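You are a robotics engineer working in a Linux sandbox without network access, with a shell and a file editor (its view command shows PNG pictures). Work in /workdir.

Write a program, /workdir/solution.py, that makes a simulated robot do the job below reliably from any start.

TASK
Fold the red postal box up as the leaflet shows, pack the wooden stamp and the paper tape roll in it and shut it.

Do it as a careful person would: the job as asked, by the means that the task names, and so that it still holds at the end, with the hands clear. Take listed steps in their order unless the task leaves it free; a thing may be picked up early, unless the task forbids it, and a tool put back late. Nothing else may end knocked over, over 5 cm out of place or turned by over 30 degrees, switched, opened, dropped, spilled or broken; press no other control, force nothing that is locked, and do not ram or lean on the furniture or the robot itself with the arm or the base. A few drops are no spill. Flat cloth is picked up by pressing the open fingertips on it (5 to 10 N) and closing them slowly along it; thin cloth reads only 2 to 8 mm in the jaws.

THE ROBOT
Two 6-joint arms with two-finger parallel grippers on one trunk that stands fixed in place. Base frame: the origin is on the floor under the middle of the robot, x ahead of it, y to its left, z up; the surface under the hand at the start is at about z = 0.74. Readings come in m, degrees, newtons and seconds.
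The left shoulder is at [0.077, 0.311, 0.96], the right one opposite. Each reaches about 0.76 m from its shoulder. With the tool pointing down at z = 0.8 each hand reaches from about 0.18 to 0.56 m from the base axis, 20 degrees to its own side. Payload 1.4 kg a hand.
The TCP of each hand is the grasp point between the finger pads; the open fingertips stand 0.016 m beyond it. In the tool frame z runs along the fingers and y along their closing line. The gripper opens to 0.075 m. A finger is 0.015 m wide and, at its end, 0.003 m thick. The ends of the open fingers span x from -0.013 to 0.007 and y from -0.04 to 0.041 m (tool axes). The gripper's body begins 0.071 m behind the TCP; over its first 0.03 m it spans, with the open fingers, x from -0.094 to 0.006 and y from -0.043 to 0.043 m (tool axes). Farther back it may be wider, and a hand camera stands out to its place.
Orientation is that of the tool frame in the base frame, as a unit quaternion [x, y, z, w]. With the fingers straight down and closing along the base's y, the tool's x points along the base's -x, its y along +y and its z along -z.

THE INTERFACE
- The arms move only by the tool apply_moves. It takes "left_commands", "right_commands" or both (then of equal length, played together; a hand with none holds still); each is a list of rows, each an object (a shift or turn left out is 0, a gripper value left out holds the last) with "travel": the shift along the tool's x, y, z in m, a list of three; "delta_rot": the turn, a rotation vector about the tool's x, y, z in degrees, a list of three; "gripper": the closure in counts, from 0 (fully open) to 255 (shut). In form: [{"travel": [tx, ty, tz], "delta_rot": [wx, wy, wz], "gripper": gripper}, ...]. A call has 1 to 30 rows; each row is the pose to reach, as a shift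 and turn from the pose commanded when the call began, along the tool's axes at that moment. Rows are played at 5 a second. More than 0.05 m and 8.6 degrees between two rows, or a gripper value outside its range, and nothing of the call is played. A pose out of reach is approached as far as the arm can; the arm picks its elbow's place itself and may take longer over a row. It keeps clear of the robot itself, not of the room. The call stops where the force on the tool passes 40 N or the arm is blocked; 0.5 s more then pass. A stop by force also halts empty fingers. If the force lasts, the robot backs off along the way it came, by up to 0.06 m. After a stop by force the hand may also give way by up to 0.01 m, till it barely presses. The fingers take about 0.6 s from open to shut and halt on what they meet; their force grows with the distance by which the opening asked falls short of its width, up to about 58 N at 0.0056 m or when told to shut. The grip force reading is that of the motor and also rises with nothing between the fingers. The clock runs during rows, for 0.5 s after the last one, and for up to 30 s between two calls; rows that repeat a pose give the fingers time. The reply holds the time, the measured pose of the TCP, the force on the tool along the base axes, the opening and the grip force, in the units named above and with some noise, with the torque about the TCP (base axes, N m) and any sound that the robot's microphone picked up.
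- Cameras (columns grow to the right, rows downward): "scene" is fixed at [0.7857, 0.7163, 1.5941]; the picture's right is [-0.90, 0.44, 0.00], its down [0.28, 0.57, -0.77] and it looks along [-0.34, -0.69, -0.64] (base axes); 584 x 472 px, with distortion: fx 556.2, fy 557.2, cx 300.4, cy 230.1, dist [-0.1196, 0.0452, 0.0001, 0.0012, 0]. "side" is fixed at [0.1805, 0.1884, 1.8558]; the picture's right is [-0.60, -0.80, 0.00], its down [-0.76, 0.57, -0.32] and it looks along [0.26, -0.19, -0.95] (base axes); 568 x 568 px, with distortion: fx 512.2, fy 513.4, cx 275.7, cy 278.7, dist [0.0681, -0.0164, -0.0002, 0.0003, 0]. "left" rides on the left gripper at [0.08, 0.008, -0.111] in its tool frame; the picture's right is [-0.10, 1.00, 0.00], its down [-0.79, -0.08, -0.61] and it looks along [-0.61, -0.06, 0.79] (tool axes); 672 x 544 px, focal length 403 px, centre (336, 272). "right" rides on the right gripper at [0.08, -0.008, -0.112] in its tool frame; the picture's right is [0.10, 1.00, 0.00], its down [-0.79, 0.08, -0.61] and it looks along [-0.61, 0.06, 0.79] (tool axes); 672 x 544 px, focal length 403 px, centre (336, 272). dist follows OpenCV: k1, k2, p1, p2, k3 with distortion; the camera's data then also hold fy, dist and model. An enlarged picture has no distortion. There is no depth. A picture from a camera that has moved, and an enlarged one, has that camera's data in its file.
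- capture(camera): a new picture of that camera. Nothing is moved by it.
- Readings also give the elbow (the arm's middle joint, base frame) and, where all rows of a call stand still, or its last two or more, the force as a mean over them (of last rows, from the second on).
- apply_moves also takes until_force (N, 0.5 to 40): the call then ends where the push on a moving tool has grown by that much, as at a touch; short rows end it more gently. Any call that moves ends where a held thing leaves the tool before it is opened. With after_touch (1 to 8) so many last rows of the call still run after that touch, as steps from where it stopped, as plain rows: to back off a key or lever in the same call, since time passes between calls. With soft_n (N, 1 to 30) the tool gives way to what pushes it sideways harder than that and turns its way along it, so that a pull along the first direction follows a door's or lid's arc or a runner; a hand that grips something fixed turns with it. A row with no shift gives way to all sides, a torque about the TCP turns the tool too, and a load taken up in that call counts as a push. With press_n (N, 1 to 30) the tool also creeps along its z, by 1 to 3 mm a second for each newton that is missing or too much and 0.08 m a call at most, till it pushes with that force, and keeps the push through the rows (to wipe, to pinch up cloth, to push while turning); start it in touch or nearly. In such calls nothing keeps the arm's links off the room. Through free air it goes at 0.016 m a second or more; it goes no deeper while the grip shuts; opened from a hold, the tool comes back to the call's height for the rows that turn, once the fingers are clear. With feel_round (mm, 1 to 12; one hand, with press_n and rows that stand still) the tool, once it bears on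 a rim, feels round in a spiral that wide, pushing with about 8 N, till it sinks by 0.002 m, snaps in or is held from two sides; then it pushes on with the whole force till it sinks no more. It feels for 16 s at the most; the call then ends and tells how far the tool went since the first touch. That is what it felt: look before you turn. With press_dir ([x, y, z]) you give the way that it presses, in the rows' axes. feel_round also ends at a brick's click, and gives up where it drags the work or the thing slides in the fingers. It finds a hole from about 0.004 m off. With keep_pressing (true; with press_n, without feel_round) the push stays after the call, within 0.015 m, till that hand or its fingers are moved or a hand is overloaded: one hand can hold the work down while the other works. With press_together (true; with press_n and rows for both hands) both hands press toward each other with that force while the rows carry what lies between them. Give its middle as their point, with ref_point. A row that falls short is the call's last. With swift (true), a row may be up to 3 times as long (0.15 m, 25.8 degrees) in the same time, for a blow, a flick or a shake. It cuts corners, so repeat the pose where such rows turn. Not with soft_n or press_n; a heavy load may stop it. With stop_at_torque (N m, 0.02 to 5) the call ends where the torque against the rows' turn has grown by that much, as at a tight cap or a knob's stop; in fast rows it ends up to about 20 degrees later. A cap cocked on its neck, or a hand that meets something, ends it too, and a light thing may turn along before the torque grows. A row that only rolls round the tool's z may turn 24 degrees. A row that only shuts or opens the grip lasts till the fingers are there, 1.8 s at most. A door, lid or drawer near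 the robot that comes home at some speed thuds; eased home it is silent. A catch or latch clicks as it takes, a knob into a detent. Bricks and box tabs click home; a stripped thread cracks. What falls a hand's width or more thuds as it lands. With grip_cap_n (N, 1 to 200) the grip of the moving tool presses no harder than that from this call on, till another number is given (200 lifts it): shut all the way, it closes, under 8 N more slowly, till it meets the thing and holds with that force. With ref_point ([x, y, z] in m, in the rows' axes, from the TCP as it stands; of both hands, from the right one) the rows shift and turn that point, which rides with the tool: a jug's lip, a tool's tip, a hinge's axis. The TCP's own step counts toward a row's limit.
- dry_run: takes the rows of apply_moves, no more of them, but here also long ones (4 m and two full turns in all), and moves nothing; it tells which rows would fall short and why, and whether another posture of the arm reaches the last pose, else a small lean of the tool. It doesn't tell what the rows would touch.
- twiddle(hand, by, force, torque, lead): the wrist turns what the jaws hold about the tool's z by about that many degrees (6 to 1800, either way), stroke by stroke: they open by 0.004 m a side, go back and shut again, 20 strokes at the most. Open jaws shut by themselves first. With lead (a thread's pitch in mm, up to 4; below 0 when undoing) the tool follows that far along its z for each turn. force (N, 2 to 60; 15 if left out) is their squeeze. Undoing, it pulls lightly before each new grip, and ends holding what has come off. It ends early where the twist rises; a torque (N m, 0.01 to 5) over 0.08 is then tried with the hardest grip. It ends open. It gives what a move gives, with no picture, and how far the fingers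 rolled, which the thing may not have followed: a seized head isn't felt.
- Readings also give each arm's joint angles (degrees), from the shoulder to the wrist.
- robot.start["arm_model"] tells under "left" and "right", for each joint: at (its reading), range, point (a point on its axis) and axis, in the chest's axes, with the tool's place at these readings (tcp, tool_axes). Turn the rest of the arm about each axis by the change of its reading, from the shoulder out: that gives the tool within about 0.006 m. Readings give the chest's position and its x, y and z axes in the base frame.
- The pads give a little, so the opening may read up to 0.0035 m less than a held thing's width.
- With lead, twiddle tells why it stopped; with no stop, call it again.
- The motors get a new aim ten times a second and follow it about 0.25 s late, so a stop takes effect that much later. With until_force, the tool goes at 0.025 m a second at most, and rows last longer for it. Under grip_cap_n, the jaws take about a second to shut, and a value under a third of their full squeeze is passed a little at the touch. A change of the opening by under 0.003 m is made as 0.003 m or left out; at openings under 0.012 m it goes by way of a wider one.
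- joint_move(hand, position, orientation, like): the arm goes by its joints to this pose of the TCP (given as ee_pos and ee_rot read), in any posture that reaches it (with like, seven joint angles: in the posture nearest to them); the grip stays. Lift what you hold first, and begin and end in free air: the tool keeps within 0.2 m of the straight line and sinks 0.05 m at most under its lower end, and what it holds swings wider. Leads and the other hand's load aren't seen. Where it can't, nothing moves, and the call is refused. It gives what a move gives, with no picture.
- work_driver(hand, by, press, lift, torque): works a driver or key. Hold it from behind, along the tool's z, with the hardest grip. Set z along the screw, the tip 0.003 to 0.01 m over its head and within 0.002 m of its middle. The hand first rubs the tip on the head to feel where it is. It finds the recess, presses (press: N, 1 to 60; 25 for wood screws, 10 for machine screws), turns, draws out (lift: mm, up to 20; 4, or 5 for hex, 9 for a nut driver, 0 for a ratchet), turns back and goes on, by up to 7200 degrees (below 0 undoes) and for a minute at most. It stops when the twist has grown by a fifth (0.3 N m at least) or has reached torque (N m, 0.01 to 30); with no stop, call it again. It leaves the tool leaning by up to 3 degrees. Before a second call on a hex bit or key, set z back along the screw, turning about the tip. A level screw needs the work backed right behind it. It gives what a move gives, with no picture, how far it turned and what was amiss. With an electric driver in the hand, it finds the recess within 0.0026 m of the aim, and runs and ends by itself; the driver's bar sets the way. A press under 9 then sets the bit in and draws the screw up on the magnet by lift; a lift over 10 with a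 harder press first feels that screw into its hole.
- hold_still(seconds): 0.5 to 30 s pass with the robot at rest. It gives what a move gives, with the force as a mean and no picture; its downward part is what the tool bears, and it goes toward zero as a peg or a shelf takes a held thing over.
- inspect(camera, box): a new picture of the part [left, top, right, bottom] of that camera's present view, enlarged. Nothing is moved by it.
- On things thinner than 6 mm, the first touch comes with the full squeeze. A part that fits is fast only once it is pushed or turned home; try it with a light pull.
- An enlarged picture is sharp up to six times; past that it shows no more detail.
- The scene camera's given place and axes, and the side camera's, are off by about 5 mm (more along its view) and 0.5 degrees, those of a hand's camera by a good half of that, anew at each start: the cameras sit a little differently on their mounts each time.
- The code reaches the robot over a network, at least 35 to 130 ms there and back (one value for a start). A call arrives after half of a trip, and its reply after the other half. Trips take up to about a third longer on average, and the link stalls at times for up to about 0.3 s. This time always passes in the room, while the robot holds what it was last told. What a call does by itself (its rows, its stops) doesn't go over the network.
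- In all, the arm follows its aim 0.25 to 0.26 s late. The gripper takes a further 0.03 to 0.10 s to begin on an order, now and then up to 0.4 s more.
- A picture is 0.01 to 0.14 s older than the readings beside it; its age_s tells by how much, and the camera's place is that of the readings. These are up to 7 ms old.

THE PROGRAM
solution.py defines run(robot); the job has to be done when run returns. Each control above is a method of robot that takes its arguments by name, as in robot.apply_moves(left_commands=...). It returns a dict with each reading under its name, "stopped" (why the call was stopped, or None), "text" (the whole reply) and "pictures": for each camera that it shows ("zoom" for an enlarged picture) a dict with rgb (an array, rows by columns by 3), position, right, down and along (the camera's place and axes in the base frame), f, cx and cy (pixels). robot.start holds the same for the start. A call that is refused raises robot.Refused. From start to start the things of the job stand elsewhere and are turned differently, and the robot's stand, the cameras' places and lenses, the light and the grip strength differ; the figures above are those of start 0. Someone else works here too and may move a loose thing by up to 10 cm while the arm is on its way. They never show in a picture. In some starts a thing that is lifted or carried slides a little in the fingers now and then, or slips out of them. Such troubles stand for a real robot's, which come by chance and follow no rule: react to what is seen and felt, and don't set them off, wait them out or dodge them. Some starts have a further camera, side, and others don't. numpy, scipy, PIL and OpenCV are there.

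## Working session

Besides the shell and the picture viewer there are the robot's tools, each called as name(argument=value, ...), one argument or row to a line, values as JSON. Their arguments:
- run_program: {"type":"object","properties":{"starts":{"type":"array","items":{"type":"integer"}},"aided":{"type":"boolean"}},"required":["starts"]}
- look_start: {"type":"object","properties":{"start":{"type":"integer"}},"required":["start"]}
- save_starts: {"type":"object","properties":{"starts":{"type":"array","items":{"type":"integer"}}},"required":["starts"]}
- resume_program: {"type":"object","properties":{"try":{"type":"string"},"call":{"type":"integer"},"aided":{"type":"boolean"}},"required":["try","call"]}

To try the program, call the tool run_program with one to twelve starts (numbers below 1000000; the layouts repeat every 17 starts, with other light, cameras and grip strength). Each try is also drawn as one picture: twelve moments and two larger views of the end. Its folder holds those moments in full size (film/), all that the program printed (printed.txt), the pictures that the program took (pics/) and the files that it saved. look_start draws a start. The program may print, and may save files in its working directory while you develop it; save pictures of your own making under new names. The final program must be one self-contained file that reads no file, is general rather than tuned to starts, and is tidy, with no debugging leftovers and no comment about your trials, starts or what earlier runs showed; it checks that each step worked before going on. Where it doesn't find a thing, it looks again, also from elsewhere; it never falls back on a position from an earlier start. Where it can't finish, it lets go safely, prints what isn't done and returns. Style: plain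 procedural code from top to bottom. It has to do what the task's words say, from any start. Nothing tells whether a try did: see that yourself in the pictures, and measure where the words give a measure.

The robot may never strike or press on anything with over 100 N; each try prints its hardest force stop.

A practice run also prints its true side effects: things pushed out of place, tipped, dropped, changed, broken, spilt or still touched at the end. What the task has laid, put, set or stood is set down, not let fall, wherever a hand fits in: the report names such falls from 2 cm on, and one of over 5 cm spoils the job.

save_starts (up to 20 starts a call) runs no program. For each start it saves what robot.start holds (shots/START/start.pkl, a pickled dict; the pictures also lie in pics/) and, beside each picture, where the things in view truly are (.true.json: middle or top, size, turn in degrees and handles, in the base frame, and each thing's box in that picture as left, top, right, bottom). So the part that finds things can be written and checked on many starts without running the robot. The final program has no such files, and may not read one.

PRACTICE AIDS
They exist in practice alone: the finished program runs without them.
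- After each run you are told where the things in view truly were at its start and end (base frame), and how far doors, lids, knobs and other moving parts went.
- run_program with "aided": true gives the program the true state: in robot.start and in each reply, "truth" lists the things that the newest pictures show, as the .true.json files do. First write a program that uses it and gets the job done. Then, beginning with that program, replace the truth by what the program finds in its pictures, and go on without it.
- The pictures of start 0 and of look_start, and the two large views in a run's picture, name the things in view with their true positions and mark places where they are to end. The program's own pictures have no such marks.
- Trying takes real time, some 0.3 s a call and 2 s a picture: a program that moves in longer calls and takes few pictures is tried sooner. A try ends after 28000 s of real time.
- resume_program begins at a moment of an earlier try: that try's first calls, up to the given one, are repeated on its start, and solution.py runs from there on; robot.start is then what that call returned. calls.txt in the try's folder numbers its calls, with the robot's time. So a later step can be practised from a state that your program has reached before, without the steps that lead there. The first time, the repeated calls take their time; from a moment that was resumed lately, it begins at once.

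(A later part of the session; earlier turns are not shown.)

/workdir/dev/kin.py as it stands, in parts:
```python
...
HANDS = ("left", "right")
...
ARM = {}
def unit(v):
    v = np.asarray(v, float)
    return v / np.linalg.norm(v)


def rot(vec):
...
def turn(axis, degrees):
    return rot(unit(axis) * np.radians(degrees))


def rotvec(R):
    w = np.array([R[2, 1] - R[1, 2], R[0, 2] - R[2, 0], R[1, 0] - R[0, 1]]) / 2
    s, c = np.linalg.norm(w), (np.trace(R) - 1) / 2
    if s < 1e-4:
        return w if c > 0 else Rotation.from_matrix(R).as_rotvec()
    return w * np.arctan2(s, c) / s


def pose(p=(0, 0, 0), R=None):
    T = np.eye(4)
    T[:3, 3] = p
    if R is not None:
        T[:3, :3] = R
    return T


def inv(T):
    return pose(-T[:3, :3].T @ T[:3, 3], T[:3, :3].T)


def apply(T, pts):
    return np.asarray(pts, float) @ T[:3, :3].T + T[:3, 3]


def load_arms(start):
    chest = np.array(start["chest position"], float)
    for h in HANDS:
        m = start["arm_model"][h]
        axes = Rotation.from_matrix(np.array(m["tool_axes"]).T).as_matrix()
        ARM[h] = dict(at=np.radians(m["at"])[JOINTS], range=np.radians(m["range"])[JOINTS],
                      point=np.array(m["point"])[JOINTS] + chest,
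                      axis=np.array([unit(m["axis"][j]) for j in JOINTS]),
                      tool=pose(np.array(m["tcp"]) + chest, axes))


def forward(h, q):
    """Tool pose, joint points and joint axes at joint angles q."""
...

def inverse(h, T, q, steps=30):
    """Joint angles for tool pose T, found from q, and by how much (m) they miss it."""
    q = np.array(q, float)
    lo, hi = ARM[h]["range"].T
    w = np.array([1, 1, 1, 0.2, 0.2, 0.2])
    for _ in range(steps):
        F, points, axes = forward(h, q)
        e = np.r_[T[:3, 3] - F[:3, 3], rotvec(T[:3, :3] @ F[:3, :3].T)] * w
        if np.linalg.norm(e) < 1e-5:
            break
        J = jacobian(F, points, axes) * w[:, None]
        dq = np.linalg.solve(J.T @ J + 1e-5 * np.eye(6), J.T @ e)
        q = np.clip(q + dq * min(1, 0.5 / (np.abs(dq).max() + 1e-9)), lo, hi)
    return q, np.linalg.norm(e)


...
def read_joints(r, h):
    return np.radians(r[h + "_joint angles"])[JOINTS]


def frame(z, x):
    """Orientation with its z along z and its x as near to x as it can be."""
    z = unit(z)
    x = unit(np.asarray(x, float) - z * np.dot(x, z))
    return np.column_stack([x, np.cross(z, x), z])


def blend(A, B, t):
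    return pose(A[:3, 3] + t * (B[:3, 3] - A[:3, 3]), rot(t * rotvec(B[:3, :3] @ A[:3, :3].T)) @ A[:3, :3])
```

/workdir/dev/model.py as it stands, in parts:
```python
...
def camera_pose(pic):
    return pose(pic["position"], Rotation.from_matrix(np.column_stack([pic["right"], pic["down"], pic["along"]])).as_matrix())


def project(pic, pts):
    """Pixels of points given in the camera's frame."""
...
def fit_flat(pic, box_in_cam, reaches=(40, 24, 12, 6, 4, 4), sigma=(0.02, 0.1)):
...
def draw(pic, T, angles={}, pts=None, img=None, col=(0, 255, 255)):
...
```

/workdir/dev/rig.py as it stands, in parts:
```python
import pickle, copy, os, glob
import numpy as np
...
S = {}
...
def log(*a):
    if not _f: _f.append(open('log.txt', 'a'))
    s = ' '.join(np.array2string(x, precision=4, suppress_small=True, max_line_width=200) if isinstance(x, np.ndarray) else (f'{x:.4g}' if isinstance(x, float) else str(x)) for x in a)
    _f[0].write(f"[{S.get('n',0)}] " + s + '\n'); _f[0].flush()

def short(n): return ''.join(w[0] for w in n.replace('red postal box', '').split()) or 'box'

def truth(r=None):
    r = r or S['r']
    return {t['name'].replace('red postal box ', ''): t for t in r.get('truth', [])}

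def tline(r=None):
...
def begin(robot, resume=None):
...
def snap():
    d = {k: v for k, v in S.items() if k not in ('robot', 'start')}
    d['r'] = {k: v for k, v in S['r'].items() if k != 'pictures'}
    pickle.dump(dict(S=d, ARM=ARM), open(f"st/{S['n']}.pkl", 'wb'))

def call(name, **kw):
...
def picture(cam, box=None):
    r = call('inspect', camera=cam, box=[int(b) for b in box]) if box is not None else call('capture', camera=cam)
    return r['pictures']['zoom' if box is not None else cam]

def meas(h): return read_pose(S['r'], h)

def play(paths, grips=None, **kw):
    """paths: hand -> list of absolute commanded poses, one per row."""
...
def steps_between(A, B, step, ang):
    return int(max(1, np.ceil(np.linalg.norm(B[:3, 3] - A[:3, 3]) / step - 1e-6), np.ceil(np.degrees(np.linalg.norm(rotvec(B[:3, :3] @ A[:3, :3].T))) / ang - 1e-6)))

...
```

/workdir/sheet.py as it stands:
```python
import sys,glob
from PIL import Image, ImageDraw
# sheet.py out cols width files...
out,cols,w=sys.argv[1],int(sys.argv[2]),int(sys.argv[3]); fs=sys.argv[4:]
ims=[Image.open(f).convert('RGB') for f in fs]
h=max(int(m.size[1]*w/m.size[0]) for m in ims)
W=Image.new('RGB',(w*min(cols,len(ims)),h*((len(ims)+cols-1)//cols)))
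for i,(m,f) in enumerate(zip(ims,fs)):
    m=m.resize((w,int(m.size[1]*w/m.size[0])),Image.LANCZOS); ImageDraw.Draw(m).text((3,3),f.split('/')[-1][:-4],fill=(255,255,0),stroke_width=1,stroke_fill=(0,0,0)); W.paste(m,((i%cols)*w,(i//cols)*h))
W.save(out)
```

```bash
cd /workdir/dev; sed -i 's/chest = np.array(start\["chest position"\], float)/chest = np.round(start["chest position"], 3)/' kin.py
cat > ctl.py <<'E'
from rig import *
from model import *
from scipy.optimize import least_squares

TABLE = 0.74
TIP = np.array([0.0, 0.0, 0.016])
SIGN = {"left": 1, "right": -1}
MASSES = ((1.5, 1), (1.0, 2), (0.45, 3), (0.4, 4), (0.6, 5))
CAL_SIGMA = np.r_[[0.04] * 6, [0.004] * 3, [0.012] * 3, 0, 0.002, 0.004, 0.012, 0.012, 0, [0.005] * 3]


def gravity(h, q):
    F, p, a = forward(h, q)
    centres = [(p[1] + p[2]) / 2, (p[2] + p[3]) / 2, p[4], p[5], p[5] + 0.05 * F[:3, 2]]
    tau = np.zeros(6)
    for (m, last), c in zip(MASSES, centres):
        d = c - p[:last + 1]
        tau[:last + 1] += 9.81 * m * (d[:, 0] * a[:last + 1, 1] - d[:, 1] * a[:last + 1, 0])
    return tau


def twist(x, about=np.zeros(3)):
    R = rot(x[3:6])
    return pose(about - R @ about + x[:3], R)


def true_pose(h, q, cal=None, tau=None):
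    cal = S["cal"][h] if cal is None else cal
    tau = gravity(h, q) if tau is None else tau
    return twist(cal[6:12], ARM[h]["point"][0]) @ forward(h, q + cal[:6] + cal[12:18] * tau)[0]


def joints(h):
    return inverse(h, meas(h), read_joints(S["r"], h), 3)[0]


def hand(h):
    """Best guess of where the tool truly is."""
    return S["fix"][h] @ true_pose(h, joints(h))


def solve(h, T, q):
    """Joint readings at which the tool truly has pose T, and the miss."""
    cal = S["cal"][h]
    N = inv(twist(cal[6:12], ARM[h]["point"][0])) @ inv(S["fix"][h]) @ T
    for _ in range(2):
        shift = cal[:6] + cal[12:18] * gravity(h, q)
        q, miss = inverse(h, N, q + shift, 40, shift)
        q = q - shift
    return q, miss


def mount(h, cal=None):
    cal = S["cal"][h] if cal is None else cal
    return twist(np.r_[0, 0, 0, cal[18:21]], TIP) @ S["mount"][h]


def fingertips(rgb):
    v = cv2.GaussianBlur(rgb[..., 0].astype(np.float32), (0, 0), 0.5)
    out = []
    for x0, x1 in ((190, 290), (400, 490)):
        sub = v[170:290, x0:x1]
        lo, hi = np.percentile(sub[-25:], 8), np.percentile(sub[:20], 50)
        n, lab, st, _ = cv2.connectedComponentsWithStats((sub < lo + 0.35 * (hi - lo)).astype(np.uint8))
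        if n < 2 or hi - lo < 45:
            return None
        k = 1 + np.argmax(st[1:, 4])
        top = st[k, 1]
        cx = int(round(np.nonzero(lab[:top + 6] == k)[1].mean()))
        if not (5 <= top < 100 and 10 <= cx < x1 - x0 - 11):
            return None
        patch = sub[top - 4:top + 8, cx - 10:cx + 11]
        bg, fg = np.median(patch[:2]), np.percentile(patch, 5)
        cover = np.clip((bg - patch) / (bg - fg + 1e-6), 0, 1)
        cover[cover < 0.15] = 0
        y = np.interp(15, np.cumsum(cover.sum(1)), np.arange(12) + 0.5)
        w = cover * np.clip(y + 2 - np.arange(12), 0, 1)[:, None]
        out.append([x0 + cx - 10 + w.sum(0) @ np.arange(21) / (w.sum() + 1e-9), 170 + top - 4 + y])
    return np.array(out)


def mount_from_tips(pic, given, tips):
    marks = np.array([[0.0047, -0.0398, 0.0155], [0.0047, 0.0398, 0.0155]])
    sigma = np.repeat([0.004, 0.005], 3)
    def res(x):
        return np.r_[(project(pic, apply(inv(twist(x * sigma, given[:3, 3]) @ given), marks)) - tips).ravel() / 0.3, x]
    return twist(least_squares(res, np.zeros(6)).x * sigma, given[:3, 3]) @ given


def drive(paths, grips=None, lead=1.0, **kw):
    """Play joint paths (hand -> list of joint readings), leading each joint by its friction."""
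    rows = {}
    for h, qs in paths.items():
        last, way = joints(h), S["way"][h]
        lo, hi = ARM[h]["range"].T
        out = []
        for q in qs:
            d = q - last
            moved = np.abs(d) > 0.0012
            way = np.where(moved, np.sign(d), way)
            last = np.where(moved, q, last)
            out.append(forward(h, np.clip(q + lead * way * S["friction"][h], lo + 0.01, hi - 0.01))[0])
        S["way"][h], S["aim"][h] = way, qs[-1]
        rows[h] = out
    n = max(len(p) for p in rows.values())
    fine, fgrips = {h: [] for h in rows}, {h: [] for h in (grips or {})}
    prev = {h: S["cmd"][h] for h in rows}
    for i in range(n):
        nxt = {h: p[min(i, len(p) - 1)] for h, p in rows.items()}
        k = max(steps_between(prev[h], nxt[h], 0.048, 8.4) for h in rows)
        for h in rows:
            fine[h] += [blend(prev[h], nxt[h], (j + 1) / k) for j in range(k)]
        for h, g in (grips or {}).items():
            fgrips[h] += [g[min(i, len(g) - 1)] if np.ndim(g) else g] * k
        prev = nxt
    return play(fine, fgrips, **kw)


def goal(h):
    return S["fix"][h] @ true_pose(h, S["aim"][h])


def move(left=None, right=None, grips=None, step=0.02, ang=6, hold=0, **kw):
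    """Straight lines through true poses."""
    tg = {h: (list(t) if isinstance(t, (list, tuple)) else [t]) for h, t in (("left", left), ("right", right)) if t is not None}
    prev = {h: goal(h) for h in tg}
    paths = {h: [] for h in tg}
    q = {h: S["aim"][h] for h in tg}
    worst = 0
    for k in range(max(len(t) for t in tg.values())):
        nxt = {h: t[min(k, len(t) - 1)] for h, t in tg.items()}
        n = max(steps_between(prev[h], nxt[h], step, ang) for h in tg)
        for h in tg:
            for i in range(n):
                q[h], miss = solve(h, blend(prev[h], nxt[h], (i + 1) / n), q[h])
                worst = max(worst, miss)
                paths[h].append(q[h])
        prev = nxt
    if worst > 0.001: log("MISS", worst, {h: np.degrees(v).round() for h, v in q.items()})
    return drive({h: p + [p[-1]] * hold for h, p in paths.items()}, grips, **kw)


SEED = np.radians([20, 40, 90, 30, 90, 0])


def swing(grips=None, hold=0, lead=1.0, **tg):
    """Joint-space move to true poses or joint readings."""
    ends = {}
    for h, T in tg.items():
        q, miss = (T, 0) if np.ndim(T) == 1 else solve(h, T, SEED)
        if miss > 0.001: log("MISS", h, miss, np.degrees(q).round())
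        ends[h] = S["aim"][h], q
    n = max(max(steps_between(forward(h, a)[0], forward(h, b)[0], 0.035, 7), int(np.abs(b - a).max() / 0.12) + 1) for h, (a, b) in ends.items())
    return drive({h: [a + (b - a) * (i + 1) / n for i in range(n)] + [b] * hold for h, (a, b) in ends.items()}, grips, lead)


def tool(tip, z, x):
    R = frame(z, x)
    return pose(np.asarray(tip, float) - R @ TIP, R)


def tip_of(T):
    return apply(T, TIP)


def in_box(T):
    return S["box"] @ T


def setup():
    r = S["r"]
    S.update(cal={h: np.zeros(21) for h in HANDS}, fix={h: np.eye(4) for h in HANDS}, way={h: np.zeros(6) for h in HANDS},
             aim={h: joints(h) for h in HANDS}, friction={h: np.radians([0.3, 0.9, 0.5, 0.45, 0.6, 0.5]) for h in HANDS},
             mount={h: inv(meas(h)) @ camera_pose(r["pictures"][h]) for h in HANDS})


def park_pose(h):
    return tool([0.27, 0.40 * SIGN[h], 0.93], [0, 0, -1], [-1, 0, 0])


def survey_poses(h):
    """Postures from which the hand's camera sees the blank, as unlike each other as the work will ask for."""
    s = SIGN[h]
    out = []
    for (u, v), lean, side, roll, dist in (((0.03, 0.0), 10, 0, 0, 0.15), ((-0.04, 0.03), 10, 0, 70, 0.11), ((-0.03, 0.05), 40, 0, 60, 0.12), ((0.06, 0.02), 40, 0, 0, 0.12),
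                                           ((0.10, 0.03), 25, 20, -60, 0.12), ((0.0, 0.03), 40, -25, -60, 0.12), ((-0.08, 0.03), 5, 15, -60, 0.11), ((0.0, 0.07), 15, -25, 0, 0.10)):
        spot = apply(S["box"], [u, s * v, 0])
        out_dir = unit((spot - ARM[h]["point"][0]) * [1, 1, 0])
        across = np.cross([0, 0, 1], out_dir)
        for more in (0, 10, 20, 30):
            R = turn(out_dir, s * side) @ turn(across, -(lean + more)) @ frame([0, 0, -1], -out_dir) @ turn([0, 0, 1], s * roll)
            T = pose(spot - R @ unit([-0.25, 0, 1]) * dist - R @ [0.04, 0, 0], R)
            T[2, 3] = max(T[2, 3], TABLE + 0.085)
            q, miss = solve(h, T, SEED)
            lo, hi = ARM[h]["range"].T
            if miss < 1e-4 and np.all((q > lo + 0.1) & (q < hi - 0.1)) and q[2] > 0.4:
                out.append(q)
                break
    return out


def calibrate(obs):
    """Fit both arms' errors and the blank's place to the blank as the hands' cameras saw it."""
    B0 = S["box"]
    def unpack(x):
        return {h: x[3 + 21 * i:24 + 21 * i] * CAL_SIGMA for i, h in enumerate(HANDS)}, B0 @ twist(np.r_[x[:2] * 0.01, 0, 0, 0, x[2] * 0.03])
    taus = [gravity(h, q) for h, q, _ in obs]
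    def errors(x):
        cal, B = unpack(x)
        out = []
        for (h, q, seen), tau in zip(obs, taus):
            F = true_pose(h, q, cal[h], tau)
            G = B @ inv(seen) @ inv(mount(h, cal[h]))
            out.append(np.r_[(tip_of(F) - tip_of(G)) / 0.0007, rotvec(F[:3, :3] @ G[:3, :3].T) / 0.004])
        return np.array(out)
    fit = least_squares(lambda x: np.r_[errors(x).ravel(), x], np.zeros(45), loss="soft_l1", f_scale=2, max_nfev=25)
    S["cal"], S["box"] = unpack(fit.x)
    return errors(fit.x) * np.repeat([0.7, 0.23], 3)


def survey():
    obs = []
    swing(left=park_pose("left"), right=park_pose("right"))
    for h in HANDS:
        tips, lags, mine = [], [], []
        for q in survey_poses(h):
            before = joints(h)
            swing(**{h: q}, hold=2, lead=0)
            pic = picture(h)
            now = joints(h)
            lags.append(np.where(np.abs(q - before) > 0.05, (q - now) * np.sign(q - before), np.nan))
            guess = inv(hand(h) @ mount(h)) @ S["box"]
            seen, n, res, pts = fit_flat(pic, guess)
            cv2.imwrite(f"sv{S['n']}.png", draw(pic, seen, pts=pts))
            if n > 120 and res < 0.6:
                obs.append((h, now, seen))
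                S["fix"][h] = S["box"] @ inv(seen) @ inv(mount(h)) @ inv(true_pose(h, now))
            else: log('bad fit', h, n, res)
            t = fingertips(pic["rgb"])
            if t is not None:
                tips.append(t)
        S["fix"][h] = np.eye(4)
        S["mount"][h] = mount_from_tips(pic, S["mount"][h], np.median(tips, 0))
        S["friction"][h] = np.nanmedian(lags, 0)
        log(h, "friction", np.degrees(S["friction"][h]).round(2), np.degrees(np.nanstd(lags, 0)).round(2), "mount", S["mount"][h][:3, 3], len(tips))
        swing(**{h: park_pose(h)})
    e = calibrate(obs)
    S["obs"] = obs
    log("cal rms", e.std(0).round(2), "max", np.abs(e).max(0).round(2), len(obs), "box", S["box"][:3, 3], np.degrees(rotvec(S["box"][:3, :3]))[2])
    for h in HANDS: log(h, np.degrees(S["cal"][h][:6]).round(1), (S["cal"][h][6:9] * 1000).round(1), np.degrees(S["cal"][h][9:]).round(2))
    snap()


def true_box():
    t = truth()["red postal box"]
    return pose([*t["centre"][:2], TABLE], turn([0, 0, 1], t["yaw"] + 90))


def where(h):
    T = inv(S["box"]) @ hand(h)
    G = inv(S["box"]) @ goal(h)
    return f"{h[0]} tip {(tip_of(T) * 1000).round(1)} lag {((tip_of(T) - tip_of(G)) * 1000).round(1)} F {(np.array(S['r'][h + '_contact_force']) @ S['box'][:3, :3]).round(1)} op {S['r'][h + '_opening']}"
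E
python3 - <<'E'
s=open('kin.py').read()
s=s.replace("def inverse(h, T, q, steps=30):","def inverse(h, T, q, steps=30, shift=0):").replace('lo, hi = ARM[h]["range"].T\n','lo, hi = ARM[h]["range"].T + shift\n')
open('kin.py','w').write(s)
E
cd ..; cat > solution.py <<'E'
import sys; sys.path.insert(0,'/workdir/dev')
from ctl import *
def run(robot):
    begin(robot); setup()
    S['box']=true_box()
    survey()
    call('hold_still',seconds=0.5)
E
```

```text
(no output)
```

run_program(
  starts=[0],
  aided=true,
)

```text
start 0: the program ran to its end; ended at 62 s after 36 calls; force stops 0; side effects: none; picture: runs/009_start0/film.png
truly, at the start (base frame, m): red postal box middle [0.389, -0.012, 0.741], turned -97.0 degrees; wooden stamp middle [0.374, 0.184, 0.749], turned -5.0 degrees; red postal box inside top [0.391, -0.012, 0.743], turned -97.0 degrees; paper tape roll middle [0.388, -0.258, 0.749], turned 84.0 degrees; red postal box right side middle [0.375, -0.117, 0.741], turned to -0.0 degrees (shut 90.0, open 0.0); red postal box right front ear middle [0.281, -0.104, 0.741], turned to -0.0 degrees (shut 90.0, open 0.0); red postal box right back ear middle [0.467, -0.128, 0.741], turned to 0.0 degrees (shut 90.0, open 0.0); red postal box front wall middle [0.296, 0.0, 0.741], turned to -0.0 degrees (shut 90.0, open 0.0); red postal box wall top middle [0.269, 0.003, 0.741], turned to -0.0 degrees (shut 90.0, open 0.0); red postal box back wall middle [0.481, -0.024, 0.741], turned to -0.0 degrees (shut 90.0, open 0.0); red postal box right lid wing middle [0.559, -0.13, 0.741], turned to 0.0 degrees (shut 90.0, open 0.0); red postal box inner wall middle [0.242, 0.007, 0.741], turned to 0.0 degrees (shut 90.0, open 0.0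); red postal box lid middle [0.569, -0.035, 0.741], turned to 0.0 degrees (shut 90.0, open 0.0); red postal box left side middle [0.402, 0.093, 0.741], turned to -0.0 degrees (shut 90.0, open 0.0); red postal box left front ear middle [0.308, 0.105, 0.741], turned to -0.0 degrees (shut 90.0, open 0.0); red postal box left back ear middle [0.494, 0.081, 0.741], turned to 0.0 degrees (shut 90.0, open 0.0)
truly, at the end (base frame, m): red postal box middle [0.389, -0.012, 0.741], turned -97.0 degrees; wooden stamp middle [0.374, 0.184, 0.749], turned -5.0 degrees; red postal box inside top [0.391, -0.012, 0.743], turned -97.0 degrees; paper tape roll middle [0.388, -0.258, 0.749], turned 84.0 degrees; red postal box left front ear middle [0.308, 0.105, 0.741], turned to -0.0 degrees (shut 90.0, open 0.0); red postal box right front ear middle [0.281, -0.104, 0.741], turned to -0.0 degrees (shut 90.0, open 0.0); red postal box right side middle [0.375, -0.117, 0.741], turned to -0.0 degrees (shut 90.0, open 0.0); red postal box left side middle [0.402, 0.093, 0.741], turned to -0.0 degrees (shut 90.0, open 0.0); red postal box right back ear middle [0.467, -0.128, 0.741], turned to 0.0 degrees (shut 90.0, open 0.0); red postal box left back ear middle [0.494, 0.081, 0.741], turned to 0.0 degrees (shut 90.0, open 0.0); red postal box inner wall middle [0.242, 0.007, 0.741], turned to 0.0 degrees (shut 90.0, open 0.0); red postal box wall top middle [0.269, 0.003, 0.741], turned to -0.0 degrees (shut 90.0, open 0.0); red postal box right lid wing middle [0.559, -0.13, 0.741], turned to 0.0 degrees (shut 90.0, open 0.0); red postal box front wall middle [0.296, 0.0, 0.741], turned to -0.0 degrees (shut 90.0, open 0.0)
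truly, parts that move: red postal box right side turns from 90 (shut) to 0 (open) degrees: -0 at the start, -0 to -0 on the way, -0 at the end; red postal box right front ear turns from 90 (shut) to 0 (open) degrees: -0 at the start, -0 to -0 on the way, -0 at the end; red postal box right back ear turns from 90 (shut) to 0 (open) degrees: 0 at the start, 0 to 0 on the way, 0 at the end; red postal box front wall turns from 90 (shut) to 0 (open) degrees: -0 at the start, -0 to -0 on the way, -0 at the end; red postal box wall top turns from 90 (shut) to 0 (open) degrees: -0 at the start, -0 to -0 on the way, -0 at the end; red postal box back wall turns from 90 (shut) to 0 (open) degrees: -0 at the start, -0 to -0 on the way, -0 at the end; red postal box right lid wing turns from 90 (shut) to 0 (open) degrees: 0 at the start, 0 to 0 on the way, 0 at the end; red postal box inner wall turns from 90 (shut) to 0 (open) degrees: 0 at the start, 0 to 0 on the way, 0 at the end
```

```bash
cd /workdir; d=$(ls -d runs/* | tail -1); echo $d; cat $d/log.txt; tail -1 $d/calls.txt; python3 sheet.py pics/a.png 4 360 $(ls -tr $d/sv*.png)
```

```text
runs/009_start0
[17] left friction [0.22 0.88 0.68 0.44 0.65 0.57] [0.14 0.19 0.28 0.27 0.13 0.26] mount [ 0.0836  0.0078 -0.1185] 8
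[34] right friction [0.14 0.52 0.18 0.55 0.6  0.44] [0.19 0.17 0.28 0.32 0.19 0.15] mount [ 0.0842 -0.0121 -0.1113] 8
[35] cal rms [0.87 1.24 0.67 0.17 0.13 0.15] max [2.07 2.37 1.44 0.27 0.25 0.43] 16 box [ 0.3831 -0.0149  0.74  ] -7.213
[35] left [-0.7 -0.8  0.4  1.2 -1.7  1.4] [ 0.6 -3.4 -3.6] [ 0.61 -0.34  0.06  0.    0.04  0.04 -0.09 -0.74  0.   -0.06 -0.15  0.11]
[35] right [ 1.2 -0.7 -0.3  1.5  3.9 -1.7] [ 0.3  4.  -8. ] [-0.55 -0.75  0.1  -0.    0.03  0.08 -0.11 -0.7  -0.    0.06 -0.1  -0.14]
36 61.6 s hold_still
```

View /workdir/pics/a.png

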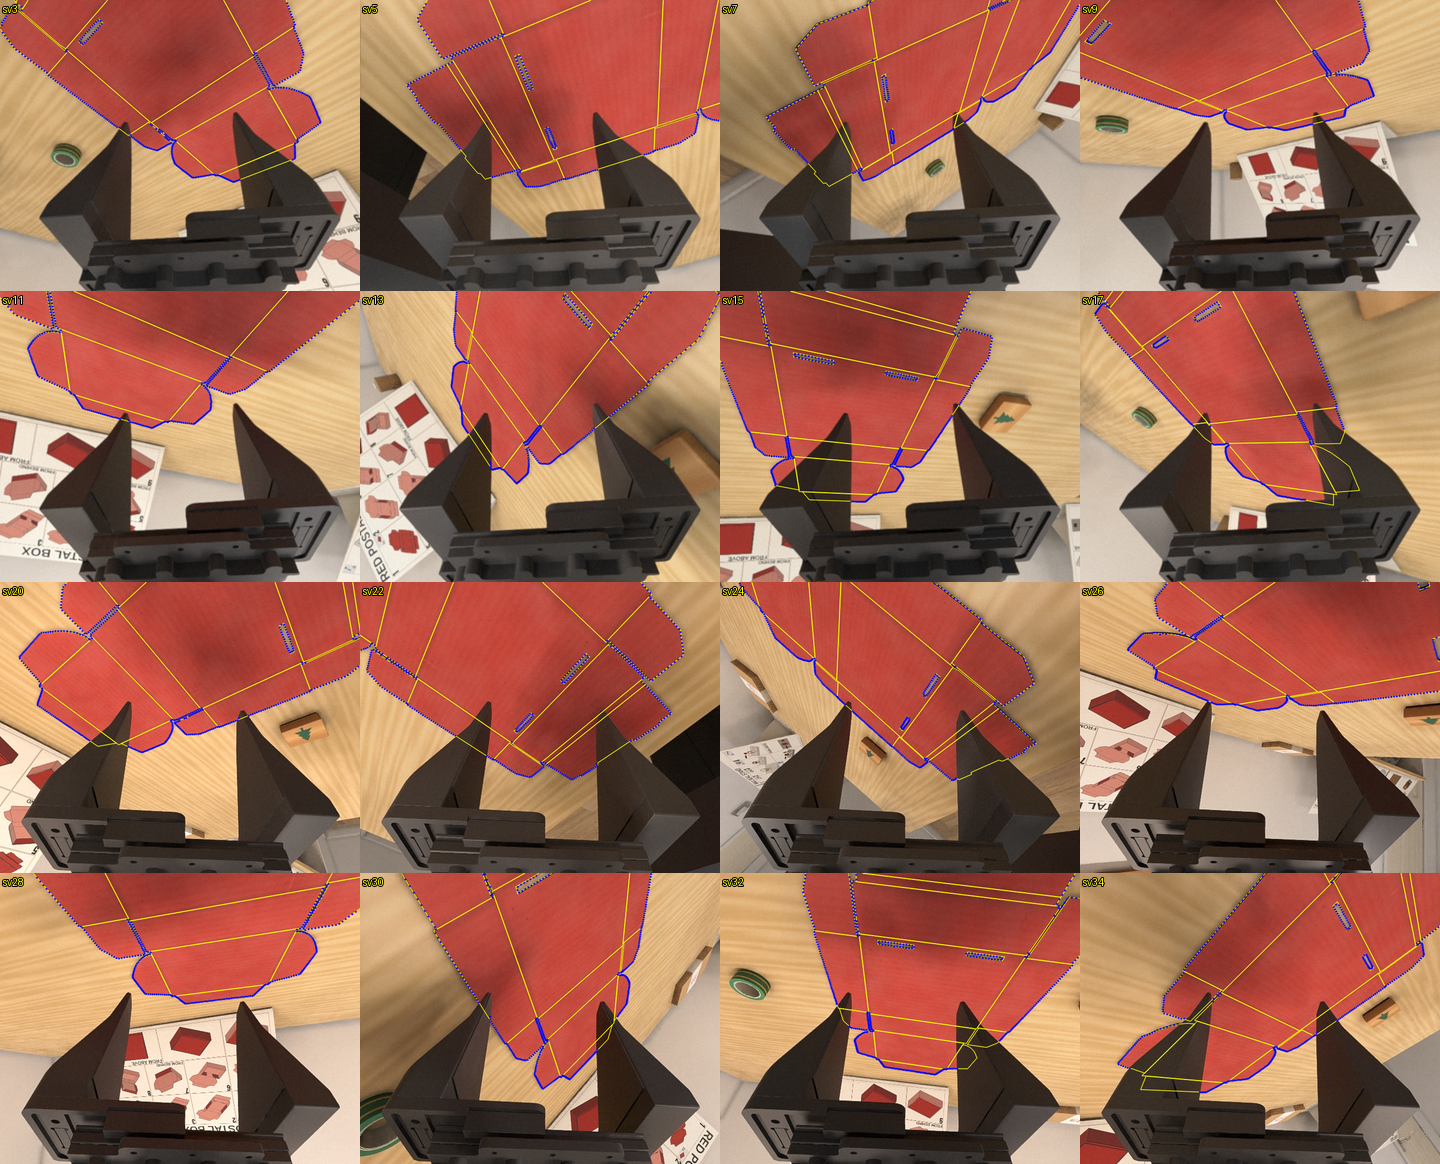

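```bash
cd /workdir; cat >> dev/ctl.py <<'E'


def B(tip_mm, z, x):
    return in_box(tool(np.array(tip_mm, float) / 1000, z, x))


def shot(cam="scene", at=(0, 0, 20), w=0.17):
    if "fixed" not in S:
        S["fixed"] = {c: {k: v for k, v in p.items() if k != "rgb"} for c, p in pickle.load(open(f"/workdir/shots/{S.get('startno', 0)}/start.pkl", "rb"))["pictures"].items()}
    pic = S["fixed"][cam]
    C = apply(inv(camera_pose(pic)) @ S["box"], np.array(at) / 1000)
    px = project(pic, C)
    r = min(w * pic["f"] / C[2], 200)
    W, H = (584, 472) if cam == "scene" else (568, 568)
    px = np.clip(px, [r + 1, r + 1], [W - r - 1, H - r - 1])
    return picture(cam, [px[0] - r, px[1] - r, px[0] + r, px[1] + r])


def settle(h, tol=0.001, tries=3):
    for _ in range(tries):
        if np.linalg.norm(tip_of(hand(h)) - tip_of(goal(h))) < tol:
            break
        drive({h: [S["aim"][h]] * 2})
E
cat > solution.py <<'E'
import sys; sys.path.insert(0,'/workdir/dev')
from ctl import *
def run(robot):
    begin(robot,(9,36))
    zl=[0.2,-0.5,-1]; zr=[0,0.8,-1]; x=[-1,0,0]
    swing(left=B((0,50,60),zl,x),right=B((0,-140,50),zr,x),grips={'left':255,'right':255})
    move(left=B((0,50,12),zl,x),right=B((0,-140,10),zr,x),step=0.01)
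    log(where('left'),where('right'))
    shot('side')
    for z in (5,0,-5,-15):
        move(left=B((0,50,z),zl,x),right=B((0,-140,max(z,-3)),zr,x),step=0.004,hold=2)
        log(where('left'),where('right'))
    for v in (-132,-128,-124,-120,-116):
        move(right=B((0,v,-1),zr,x),step=0.003,hold=2)
        log(where('right'),tline())
    shot('scene',(0,-100,10),0.1)
    for v,z in ((-116,4),(-116,10),(-114,18),(-108,26),(-98,33),(-85,38),(-70,36),(-60,30)):
        move(right=B((0,v,z),zr,x),step=0.004,hold=2)
        log(where('right'),tline())
        if z in (10,33,30): shot('scene',(0,-100,10),0.1)
    move(right=B((0,-120,80),zr,x),step=0.02,hold=2)
    log(where('right'),tline())
    call('hold_still',seconds=5)
    shot('scene')
    log(where('right'),tline())
E
```

```text
(no output)
```

resume_program(
  try="009_start0",
  call=36,
  aided=true,
)

```text
start 0: the program ran to its end; ended at 100 s after 27 calls; force stops 0; side effects: kit box is still touched; picture: runs/010_start0/film.png
truly, at the start (base frame, m): red postal box middle [0.389, -0.012, 0.741], turned -97.0 degrees; wooden stamp middle [0.374, 0.184, 0.749], turned -5.0 degrees; red postal box inside top [0.391, -0.012, 0.743], turned -97.0 degrees; paper tape roll middle [0.388, -0.258, 0.749], turned 84.0 degrees; red postal box right side middle [0.375, -0.117, 0.741], turned to -0.0 degrees (shut 90.0, open 0.0); red postal box right front ear middle [0.281, -0.104, 0.741], turned to -0.0 degrees (shut 90.0, open 0.0); red postal box right back ear middle [0.467, -0.128, 0.741], turned to 0.0 degrees (shut 90.0, open 0.0); red postal box front wall middle [0.296, 0.0, 0.741], turned to -0.0 degrees (shut 90.0, open 0.0); red postal box wall top middle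 [0.269, 0.003, 0.741], turned to -0.0 degrees (shut 90.0, open 0.0); red postal box back wall middle [0.481, -0.024, 0.741], turned to -0.0 degrees (shut 90.0, open 0.0); red postal box right lid wing middle [0.559, -0.13, 0.741], turned to 0.0 degrees (shut 90.0, open 0.0); red postal box inner wall middle [0.242, 0.007, 0.741], turned to 0.0 degrees (shut 90.0, open 0.0); red postal box lid middle [0.569, -0.035, 0.741], turned to 0.0 degrees (shut 90.0, open 0.0); red postal box left side middle [0.402, 0.093, 0.741], turned to -0.0 degrees (shut 90.0, open 0.0); red postal box left front ear middle [0.308, 0.105, 0.741], turned to -0.0 degrees (shut 90.0, open 0.0); red postal box left back ear middle [0.494, 0.081, 0.741], turned to 0.0 degrees (shut 90.0, open 0.0)
truly, at the end (base frame, m): red postal box middle [0.391, -0.015, 0.741], turned -97.0 degrees; wooden stamp middle [0.374, 0.184, 0.749], turned -5.0 degrees; red postal box inside top [0.393, -0.016, 0.743], turned -97.0 degrees; paper tape roll middle [0.388, -0.258, 0.749], turned 84.0 degrees; red postal box left side middle [0.405, 0.089, 0.741], turned to 0.0 degrees (shut 90.0, open 0.0); red postal box right side middle [0.377, -0.12, 0.741], turned to 0.0 degrees (shut 90.0, open 0.0); red postal box left front ear middle [0.31, 0.102, 0.742], turned to 0.0 degrees (shut 90.0, open 0.0); red postal box front wall middle [0.298, -0.003, 0.742], turned to 0.0 degrees (shut 90.0, open 0.0); red postal box left back ear middle [0.496, 0.077, 0.741], turned to 0.0 degrees (shut 90.0, open 0.0); red postal box back wall middle [0.483, -0.027, 0.741], turned to 0.0 degrees (shut 90.0, open 0.0); red postal box right front ear middle [0.283, -0.108, 0.742], turned to 0.0 degrees (shut 90.0, open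 0.0); red postal box wall top middle [0.271, 0.0, 0.742], turned to -0.0 degrees (shut 90.0, open 0.0); red postal box right back ear middle [0.469, -0.132, 0.742], turned to 0.1 degrees (shut 90.0, open 0.0); red postal box inner wall middle [0.245, 0.004, 0.742], turned to -0.0 degrees (shut 90.0, open 0.0); red postal box left lid wing middle [0.586, 0.055, 0.742], turned to 0.0 degrees (shut 90.0, open 0.0); red postal box lid middle [0.571, -0.039, 0.742], turned to -0.0 degrees (shut 90.0, open 0.0)
truly, parts that move: red postal box right side turns from 90 (shut) to 0 (open) degrees: -0 at the start, -0 to -0 on the way, 0 at the end; red postal box right front ear turns from 90 (shut) to 0 (open) degrees: -0 at the start, -0 to -0 on the way, 0 at the end; red postal box right back ear turns from 90 (shut) to 0 (open) degrees: 0 at the start, 0 to 0.1 on the way, 0.1 at the end; red postal box front wall turns from 90 (shut) to 0 (open) degrees: -0 at the start, -0 to -0 on the way, 0 at the end; red postal box wall top turns from 90 (shut) to 0 (open) degrees: -0 at the start, -0 to -0 on the way, -0 at the end; red postal box back wall turns from 90 (shut) to 0 (open) degrees: -0 at the start, -0 to -0 on the way, 0 at the end; red postal box right lid wing turns from 90 (shut) to 0 (open) degrees: 0 at the start, 0 to 0 on the way, -0 at the end; red postal box inner wall turns from 90 (shut) to 0 (open) degrees: 0 at the start, 0 to 0 on the way, -0 at the end
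```

```bash
cd /workdir; cat > last.sh <<'E'
#!/bin/bash
# last.sh cols width [pattern]
d=$(ls -d /workdir/runs/* | tail -1); echo $d; cat $d/log.txt
python3 /workdir/sheet.py /workdir/pics/a.png ${1:-3} ${2:-450} $(ls $d/pics/*${3:-zoom}.png)
E
chmod +x last.sh; ./last.sh
```

```text
/workdir/runs/010_start0
[38] l tip [-2.  51.2  9.9] lag [-2.   1.2 -2.1] F [0.9 1.1 2.1] op 0.0 r tip [   2.2 -140.3   10.5] lag [ 2.2 -0.3  0.5] F [-1.9 -0.1  1.8] op 0.0
[40] l tip [-3.  51.3  3.1] lag [-3.   1.3 -1.9] F [-0.7 -0.3  1.6] op 0.0 r tip [   1.7 -140.7    5.1] lag [ 1.7 -0.7  0.1] F [-1.  -1.   0.4] op 0.0
[41] l tip [-2.9 50.8  2.1] lag [-2.9  0.8  2.1] F [-0.6  0.9  4.5] op 0.0 r tip [-1.000e-01 -1.398e+02  4.000e-01] lag [-0.1  0.2  0.4] F [-1.3 -1.8  1.8] op 0.0
[42] l tip [-0.9 49.6  2.1] lag [-0.9 -0.4  7.1] F [-2.4  3.   5.7] op 0.0 r tip [ 3.0e-01 -1.4e+02  1.0e-01] lag [0.3 0.  3.1] F [-1.9 -1.6  4.5] op 0.0
[43] l tip [-0.8 48.8  1. ] lag [-0.8 -1.2 16. ] F [-0.8  3.7 11.5] op 0.0 r tip [ 4.000e-01 -1.399e+02  1.000e-01] lag [0.4 0.1 3.1] F [-1.3 -0.8  3.9] op 0.0
[44] r tip [   0.5 -133.6    1.1] lag [ 0.5 -1.6  2.1] F [-0.7 -0.4  0.5] op 0.0 box=[0.391, -0.015, 0.741],-7,t0
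[45] r tip [   1.7 -130.3    0.4] lag [ 1.7 -2.3  1.4] F [-1.3 -1.2  1.3] op 0.0 box=[0.391, -0.015, 0.741],-7,t0
[46] r tip [   1.6 -129.6    0.3] lag [ 1.6 -5.6  1.3] F [-0.8 -2.8  3.6] op 0.0 box=[0.391, -0.015, 0.741],-7,t0
[47] r tip [   1.6 -129.     0.5] lag [ 1.6 -9.   1.5] F [-1.7 -7.6  4.6] op 0.0 box=[0.391, -0.015, 0.741],-7,t0
[48] r tip [   4.5 -128.6    0.3] lag [  4.5 -12.6   1.3] F [-0.4 -8.3  6.6] op 0.0 box=[0.391, -0.015, 0.741],-7,t0
[50] r tip [  -1.  -128.4    1. ] lag [ -1.  -12.4  -3. ] F [ 0.1 -7.7  2.2] op 0.0 box=[0.391, -0.015, 0.741],-7,t0
[51] r tip [  -1.5 -126.2    4.1] lag [ -1.5 -10.2  -5.9] F [ 0.3 -2.3 -0.3] op 0.0 box=[0.391, -0.015, 0.741],-7,t0
[53] r tip [  -2.6 -115.6   15.2] lag [-2.6 -1.6 -2.8] F [ 1.1  0.8 -1.5] op 0.0 box=[0.391, -0.015, 0.741],-7,t0
[54] r tip [  -3.  -110.3   21.5] lag [-3.  -2.3 -4.5] F [-0.3  0.5 -1.9] op 0.0 box=[0.391, -0.015, 0.741],-7,t0
[55] r tip [ -4.9 -99.2  28.7] lag [-4.9 -1.2 -4.3] F [-0.2 -0.4 -2. ] op 0.0 box=[0.391, -0.015, 0.741],-7,t0
[57] r tip [  0.1 -86.2  34.6] lag [ 0.1 -1.2 -3.4] F [-0.2  0.1 -0.5] op 0.0 box=[0.391, -0.015, 0.741],-7,t0
[58] r tip [ -1.  -72.6  36.1] lag [-1.  -2.6  0.1] F [-2.3 -1.4  1.8] op 0.0 box=[0.391, -0.015, 0.741],-7,t0
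[59] r tip [ -2.5 -60.6  29.4] lag [-2.5 -0.6 -0.6] F [-1.6 -1.7  1.2] op 0.0 box=[0.391, -0.015, 0.741],-7,t0
[61] r tip [  -2.7 -120.4   77.6] lag [-2.7 -0.4 -2.4] F [-0.   0.8 -1.5] op 0.0 box=[0.391, -0.015, 0.741],-7,t0
[63] r tip [  -2.5 -120.6   77.8] lag [-2.5 -0.6 -2.2] F [-0.1  1.2 -1.1] op 0.0 box=[0.391, -0.015, 0.741],-7,t0
```

View /workdir/pics/a.png

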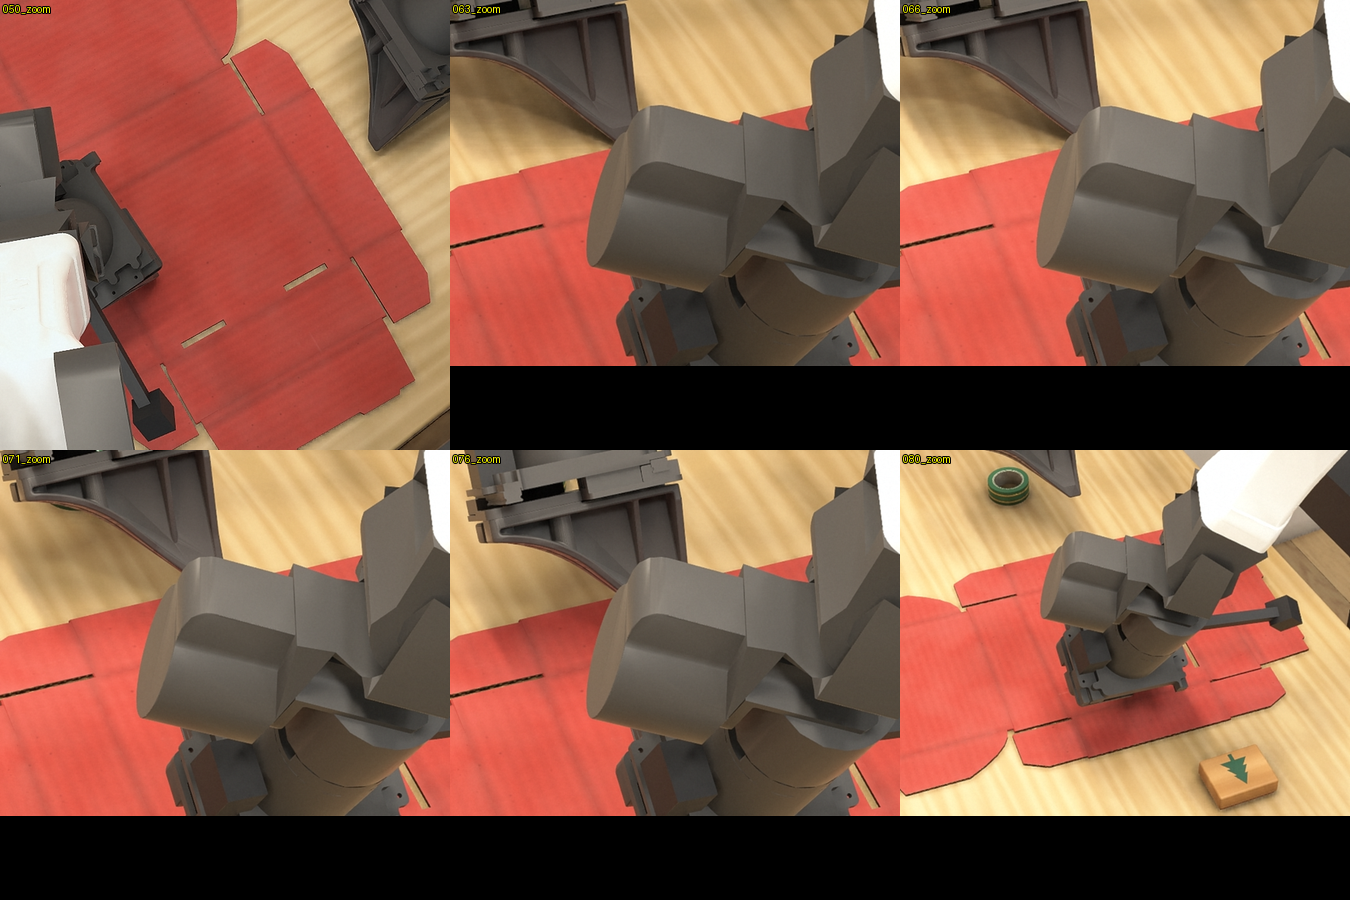

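```bash
cd /workdir; cat > solution.py <<'E'
import sys; sys.path.insert(0,'/workdir/dev')
from ctl import *
def lower(p,z,x,up=(0,0,1)):
    T=B(p,z,x)
    s=np.sign(T[:3,1]@S['box'][:3,:3]@np.array(up,float))
    T[:3,3]+=s*0.0387*T[:3,1]
    return T
def run(robot):
    begin(robot,(10,43))
    S['box']=true_box()@inv(pose([0.389,-0.012,0.74],turn([0,0,1],-7)))@S['box']
    x=[-1,0,0]
    shot('side')
    for name,tilt,g in (('open',55,0),('open',35,0),('open',15,0),('shut',15,255),('shut',0,255)):
        z=[0,np.sin(np.radians(tilt)),-np.cos(np.radians(tilt))]
        P=(lambda p: lower(p,z,x)) if g==0 else (lambda p: B(p,z,x))
        move(right=P((0,-145,30)),grips={'right':g},hold=2)
        move(right=[P((0,-140,5)),P((0,-138,-2))],step=0.004,hold=1)
        log(name,tilt,where('right'))
        move(right=P((0,-120,-1)),step=0.003,hold=1)
        log(where('right'),tline())
        for v,zz in ((-120,4),(-120,8),(-120,13)):
            move(right=P((0,v,zz)),step=0.003,hold=1)
            log(where('right'),tline())
        move(right=[P((0,-140,13))],step=0.01,hold=1)
        log(tline())
E
sed -i 's/^import pickle, copy, os, glob/import pickle, copy, os, glob\nimport numpy; numpy.set_printoptions(suppress=True)/' dev/rig.py
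```

```text
(no output)
```

resume_program(
  try="010_start0",
  call=43,
  aided=true,
)

```text
start 0: the program ran to its end; ended at 129 s after 36 calls; force stops 0; side effects: kit box is still touched; picture: runs/011_start0/film.png
truly, at the start (base frame, m): red postal box middle [0.389, -0.012, 0.741], turned -97.0 degrees; wooden stamp middle [0.374, 0.184, 0.749], turned -5.0 degrees; red postal box inside top [0.391, -0.012, 0.743], turned -97.0 degrees; paper tape roll middle [0.388, -0.258, 0.749], turned 84.0 degrees; red postal box right side middle [0.375, -0.117, 0.741], turned to -0.0 degrees (shut 90.0, open 0.0); red postal box right front ear middle [0.281, -0.104, 0.741], turned to -0.0 degrees (shut 90.0, open 0.0); red postal box right back ear middle [0.467, -0.128, 0.741], turned to 0.0 degrees (shut 90.0, open 0.0); red postal box front wall middle [0.296, 0.0, 0.741], turned to -0.0 degrees (shut 90.0, open 0.0); red postal box wall top middle [0.269, 0.003, 0.741], turned to -0.0 degrees (shut 90.0, open 0.0); red postal box back wall middle [0.481, -0.024, 0.741], turned to -0.0 degrees (shut 90.0, open 0.0); red postal box right lid wing middle [0.559, -0.13, 0.741], turned to 0.0 degrees (shut 90.0, open 0.0); red postal box inner wall middle [0.242, 0.007, 0.741], turned to 0.0 degrees (shut 90.0, open 0.0); red postal box lid middle [0.569, -0.035, 0.741], turned to 0.0 degrees (shut 90.0, open 0.0); red postal box left side middle [0.402, 0.093, 0.741], turned to -0.0 degrees (shut 90.0, open 0.0); red postal box left front ear middle [0.308, 0.105, 0.741], turned to -0.0 degrees (shut 90.0, open 0.0); red postal box left back ear middle [0.494, 0.081, 0.741], turned to 0.0 degrees (shut 90.0, open 0.0)
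truly, at the end (base frame, m): red postal box middle [0.391, -0.017, 0.741], turned -97.0 degrees; wooden stamp middle [0.374, 0.184, 0.749], turned -5.0 degrees; red postal box inside top [0.393, -0.017, 0.743], turned -97.0 degrees; paper tape roll middle [0.388, -0.258, 0.749], turned 84.0 degrees; red postal box right side middle [0.378, -0.121, 0.742], turned to 1.3 degrees (shut 90.0, open 0.0); red postal box left side middle [0.405, 0.088, 0.741], turned to 0.0 degrees (shut 90.0, open 0.0); red postal box left front ear middle [0.311, 0.1, 0.742], turned to 0.0 degrees (shut 90.0, open 0.0); red postal box right front ear middle [0.284, -0.109, 0.742], turned to -0.0 degrees (shut 90.0, open 0.0); red postal box right back ear middle [0.47, -0.133, 0.742], turned to 0.0 degrees (shut 90.0, open 0.0); red postal box front wall middle [0.299, -0.005, 0.742], turned to 0.0 degrees (shut 90.0, open 0.0); red postal box left back ear middle [0.497, 0.076, 0.742], turned to 0.0 degrees (shut 90.0, open 0.0); red postal box back wall middle [0.484, -0.028, 0.741], turned to 0.0 degrees (shut 90.0, open 0.0); red postal box wall top middle [0.272, -0.001, 0.742], turned to -0.0 degrees (shut 90.0, open 0.0); red postal box inner wall middle [0.245, 0.002, 0.742], turned to -0.0 degrees (shut 90.0, open 0.0); red postal box left lid wing middle [0.586, 0.054, 0.742], turned to 0.0 degrees (shut 90.0, open 0.0); red postal box right lid wing middle [0.562, -0.134, 0.742], turned to -0.0 degrees (shut 90.0, open 0.0)
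truly, parts that move: red postal box right side turns from 90 (shut) to 0 (open) degrees: -0 at the start, -0 to 2.2 on the way, 1.3 at the end; red postal box right front ear turns from 90 (shut) to 0 (open) degrees: -0 at the start, -0 to -0 on the way, -0 at the end; red postal box right back ear turns from 90 (shut) to 0 (open) degrees: 0 at the start, 0 to 0 on the way, 0 at the end; red postal box front wall turns from 90 (shut) to 0 (open) degrees: -0 at the start, -0 to -0 on the way, 0 at the end; red postal box wall top turns from 90 (shut) to 0 (open) degrees: -0 at the start, -0 to -0 on the way, -0 at the end; red postal box back wall turns from 90 (shut) to 0 (open) degrees: -0 at the start, -0 to -0 on the way, 0 at the end; red postal box right lid wing turns from 90 (shut) to 0 (open) degrees: 0 at the start, 0 to 0 on the way, -0 at the end; red postal box inner wall turns from 90 (shut) to 0 (open) degrees: 0 at the start, 0 to 0 on the way, -0 at the end
```

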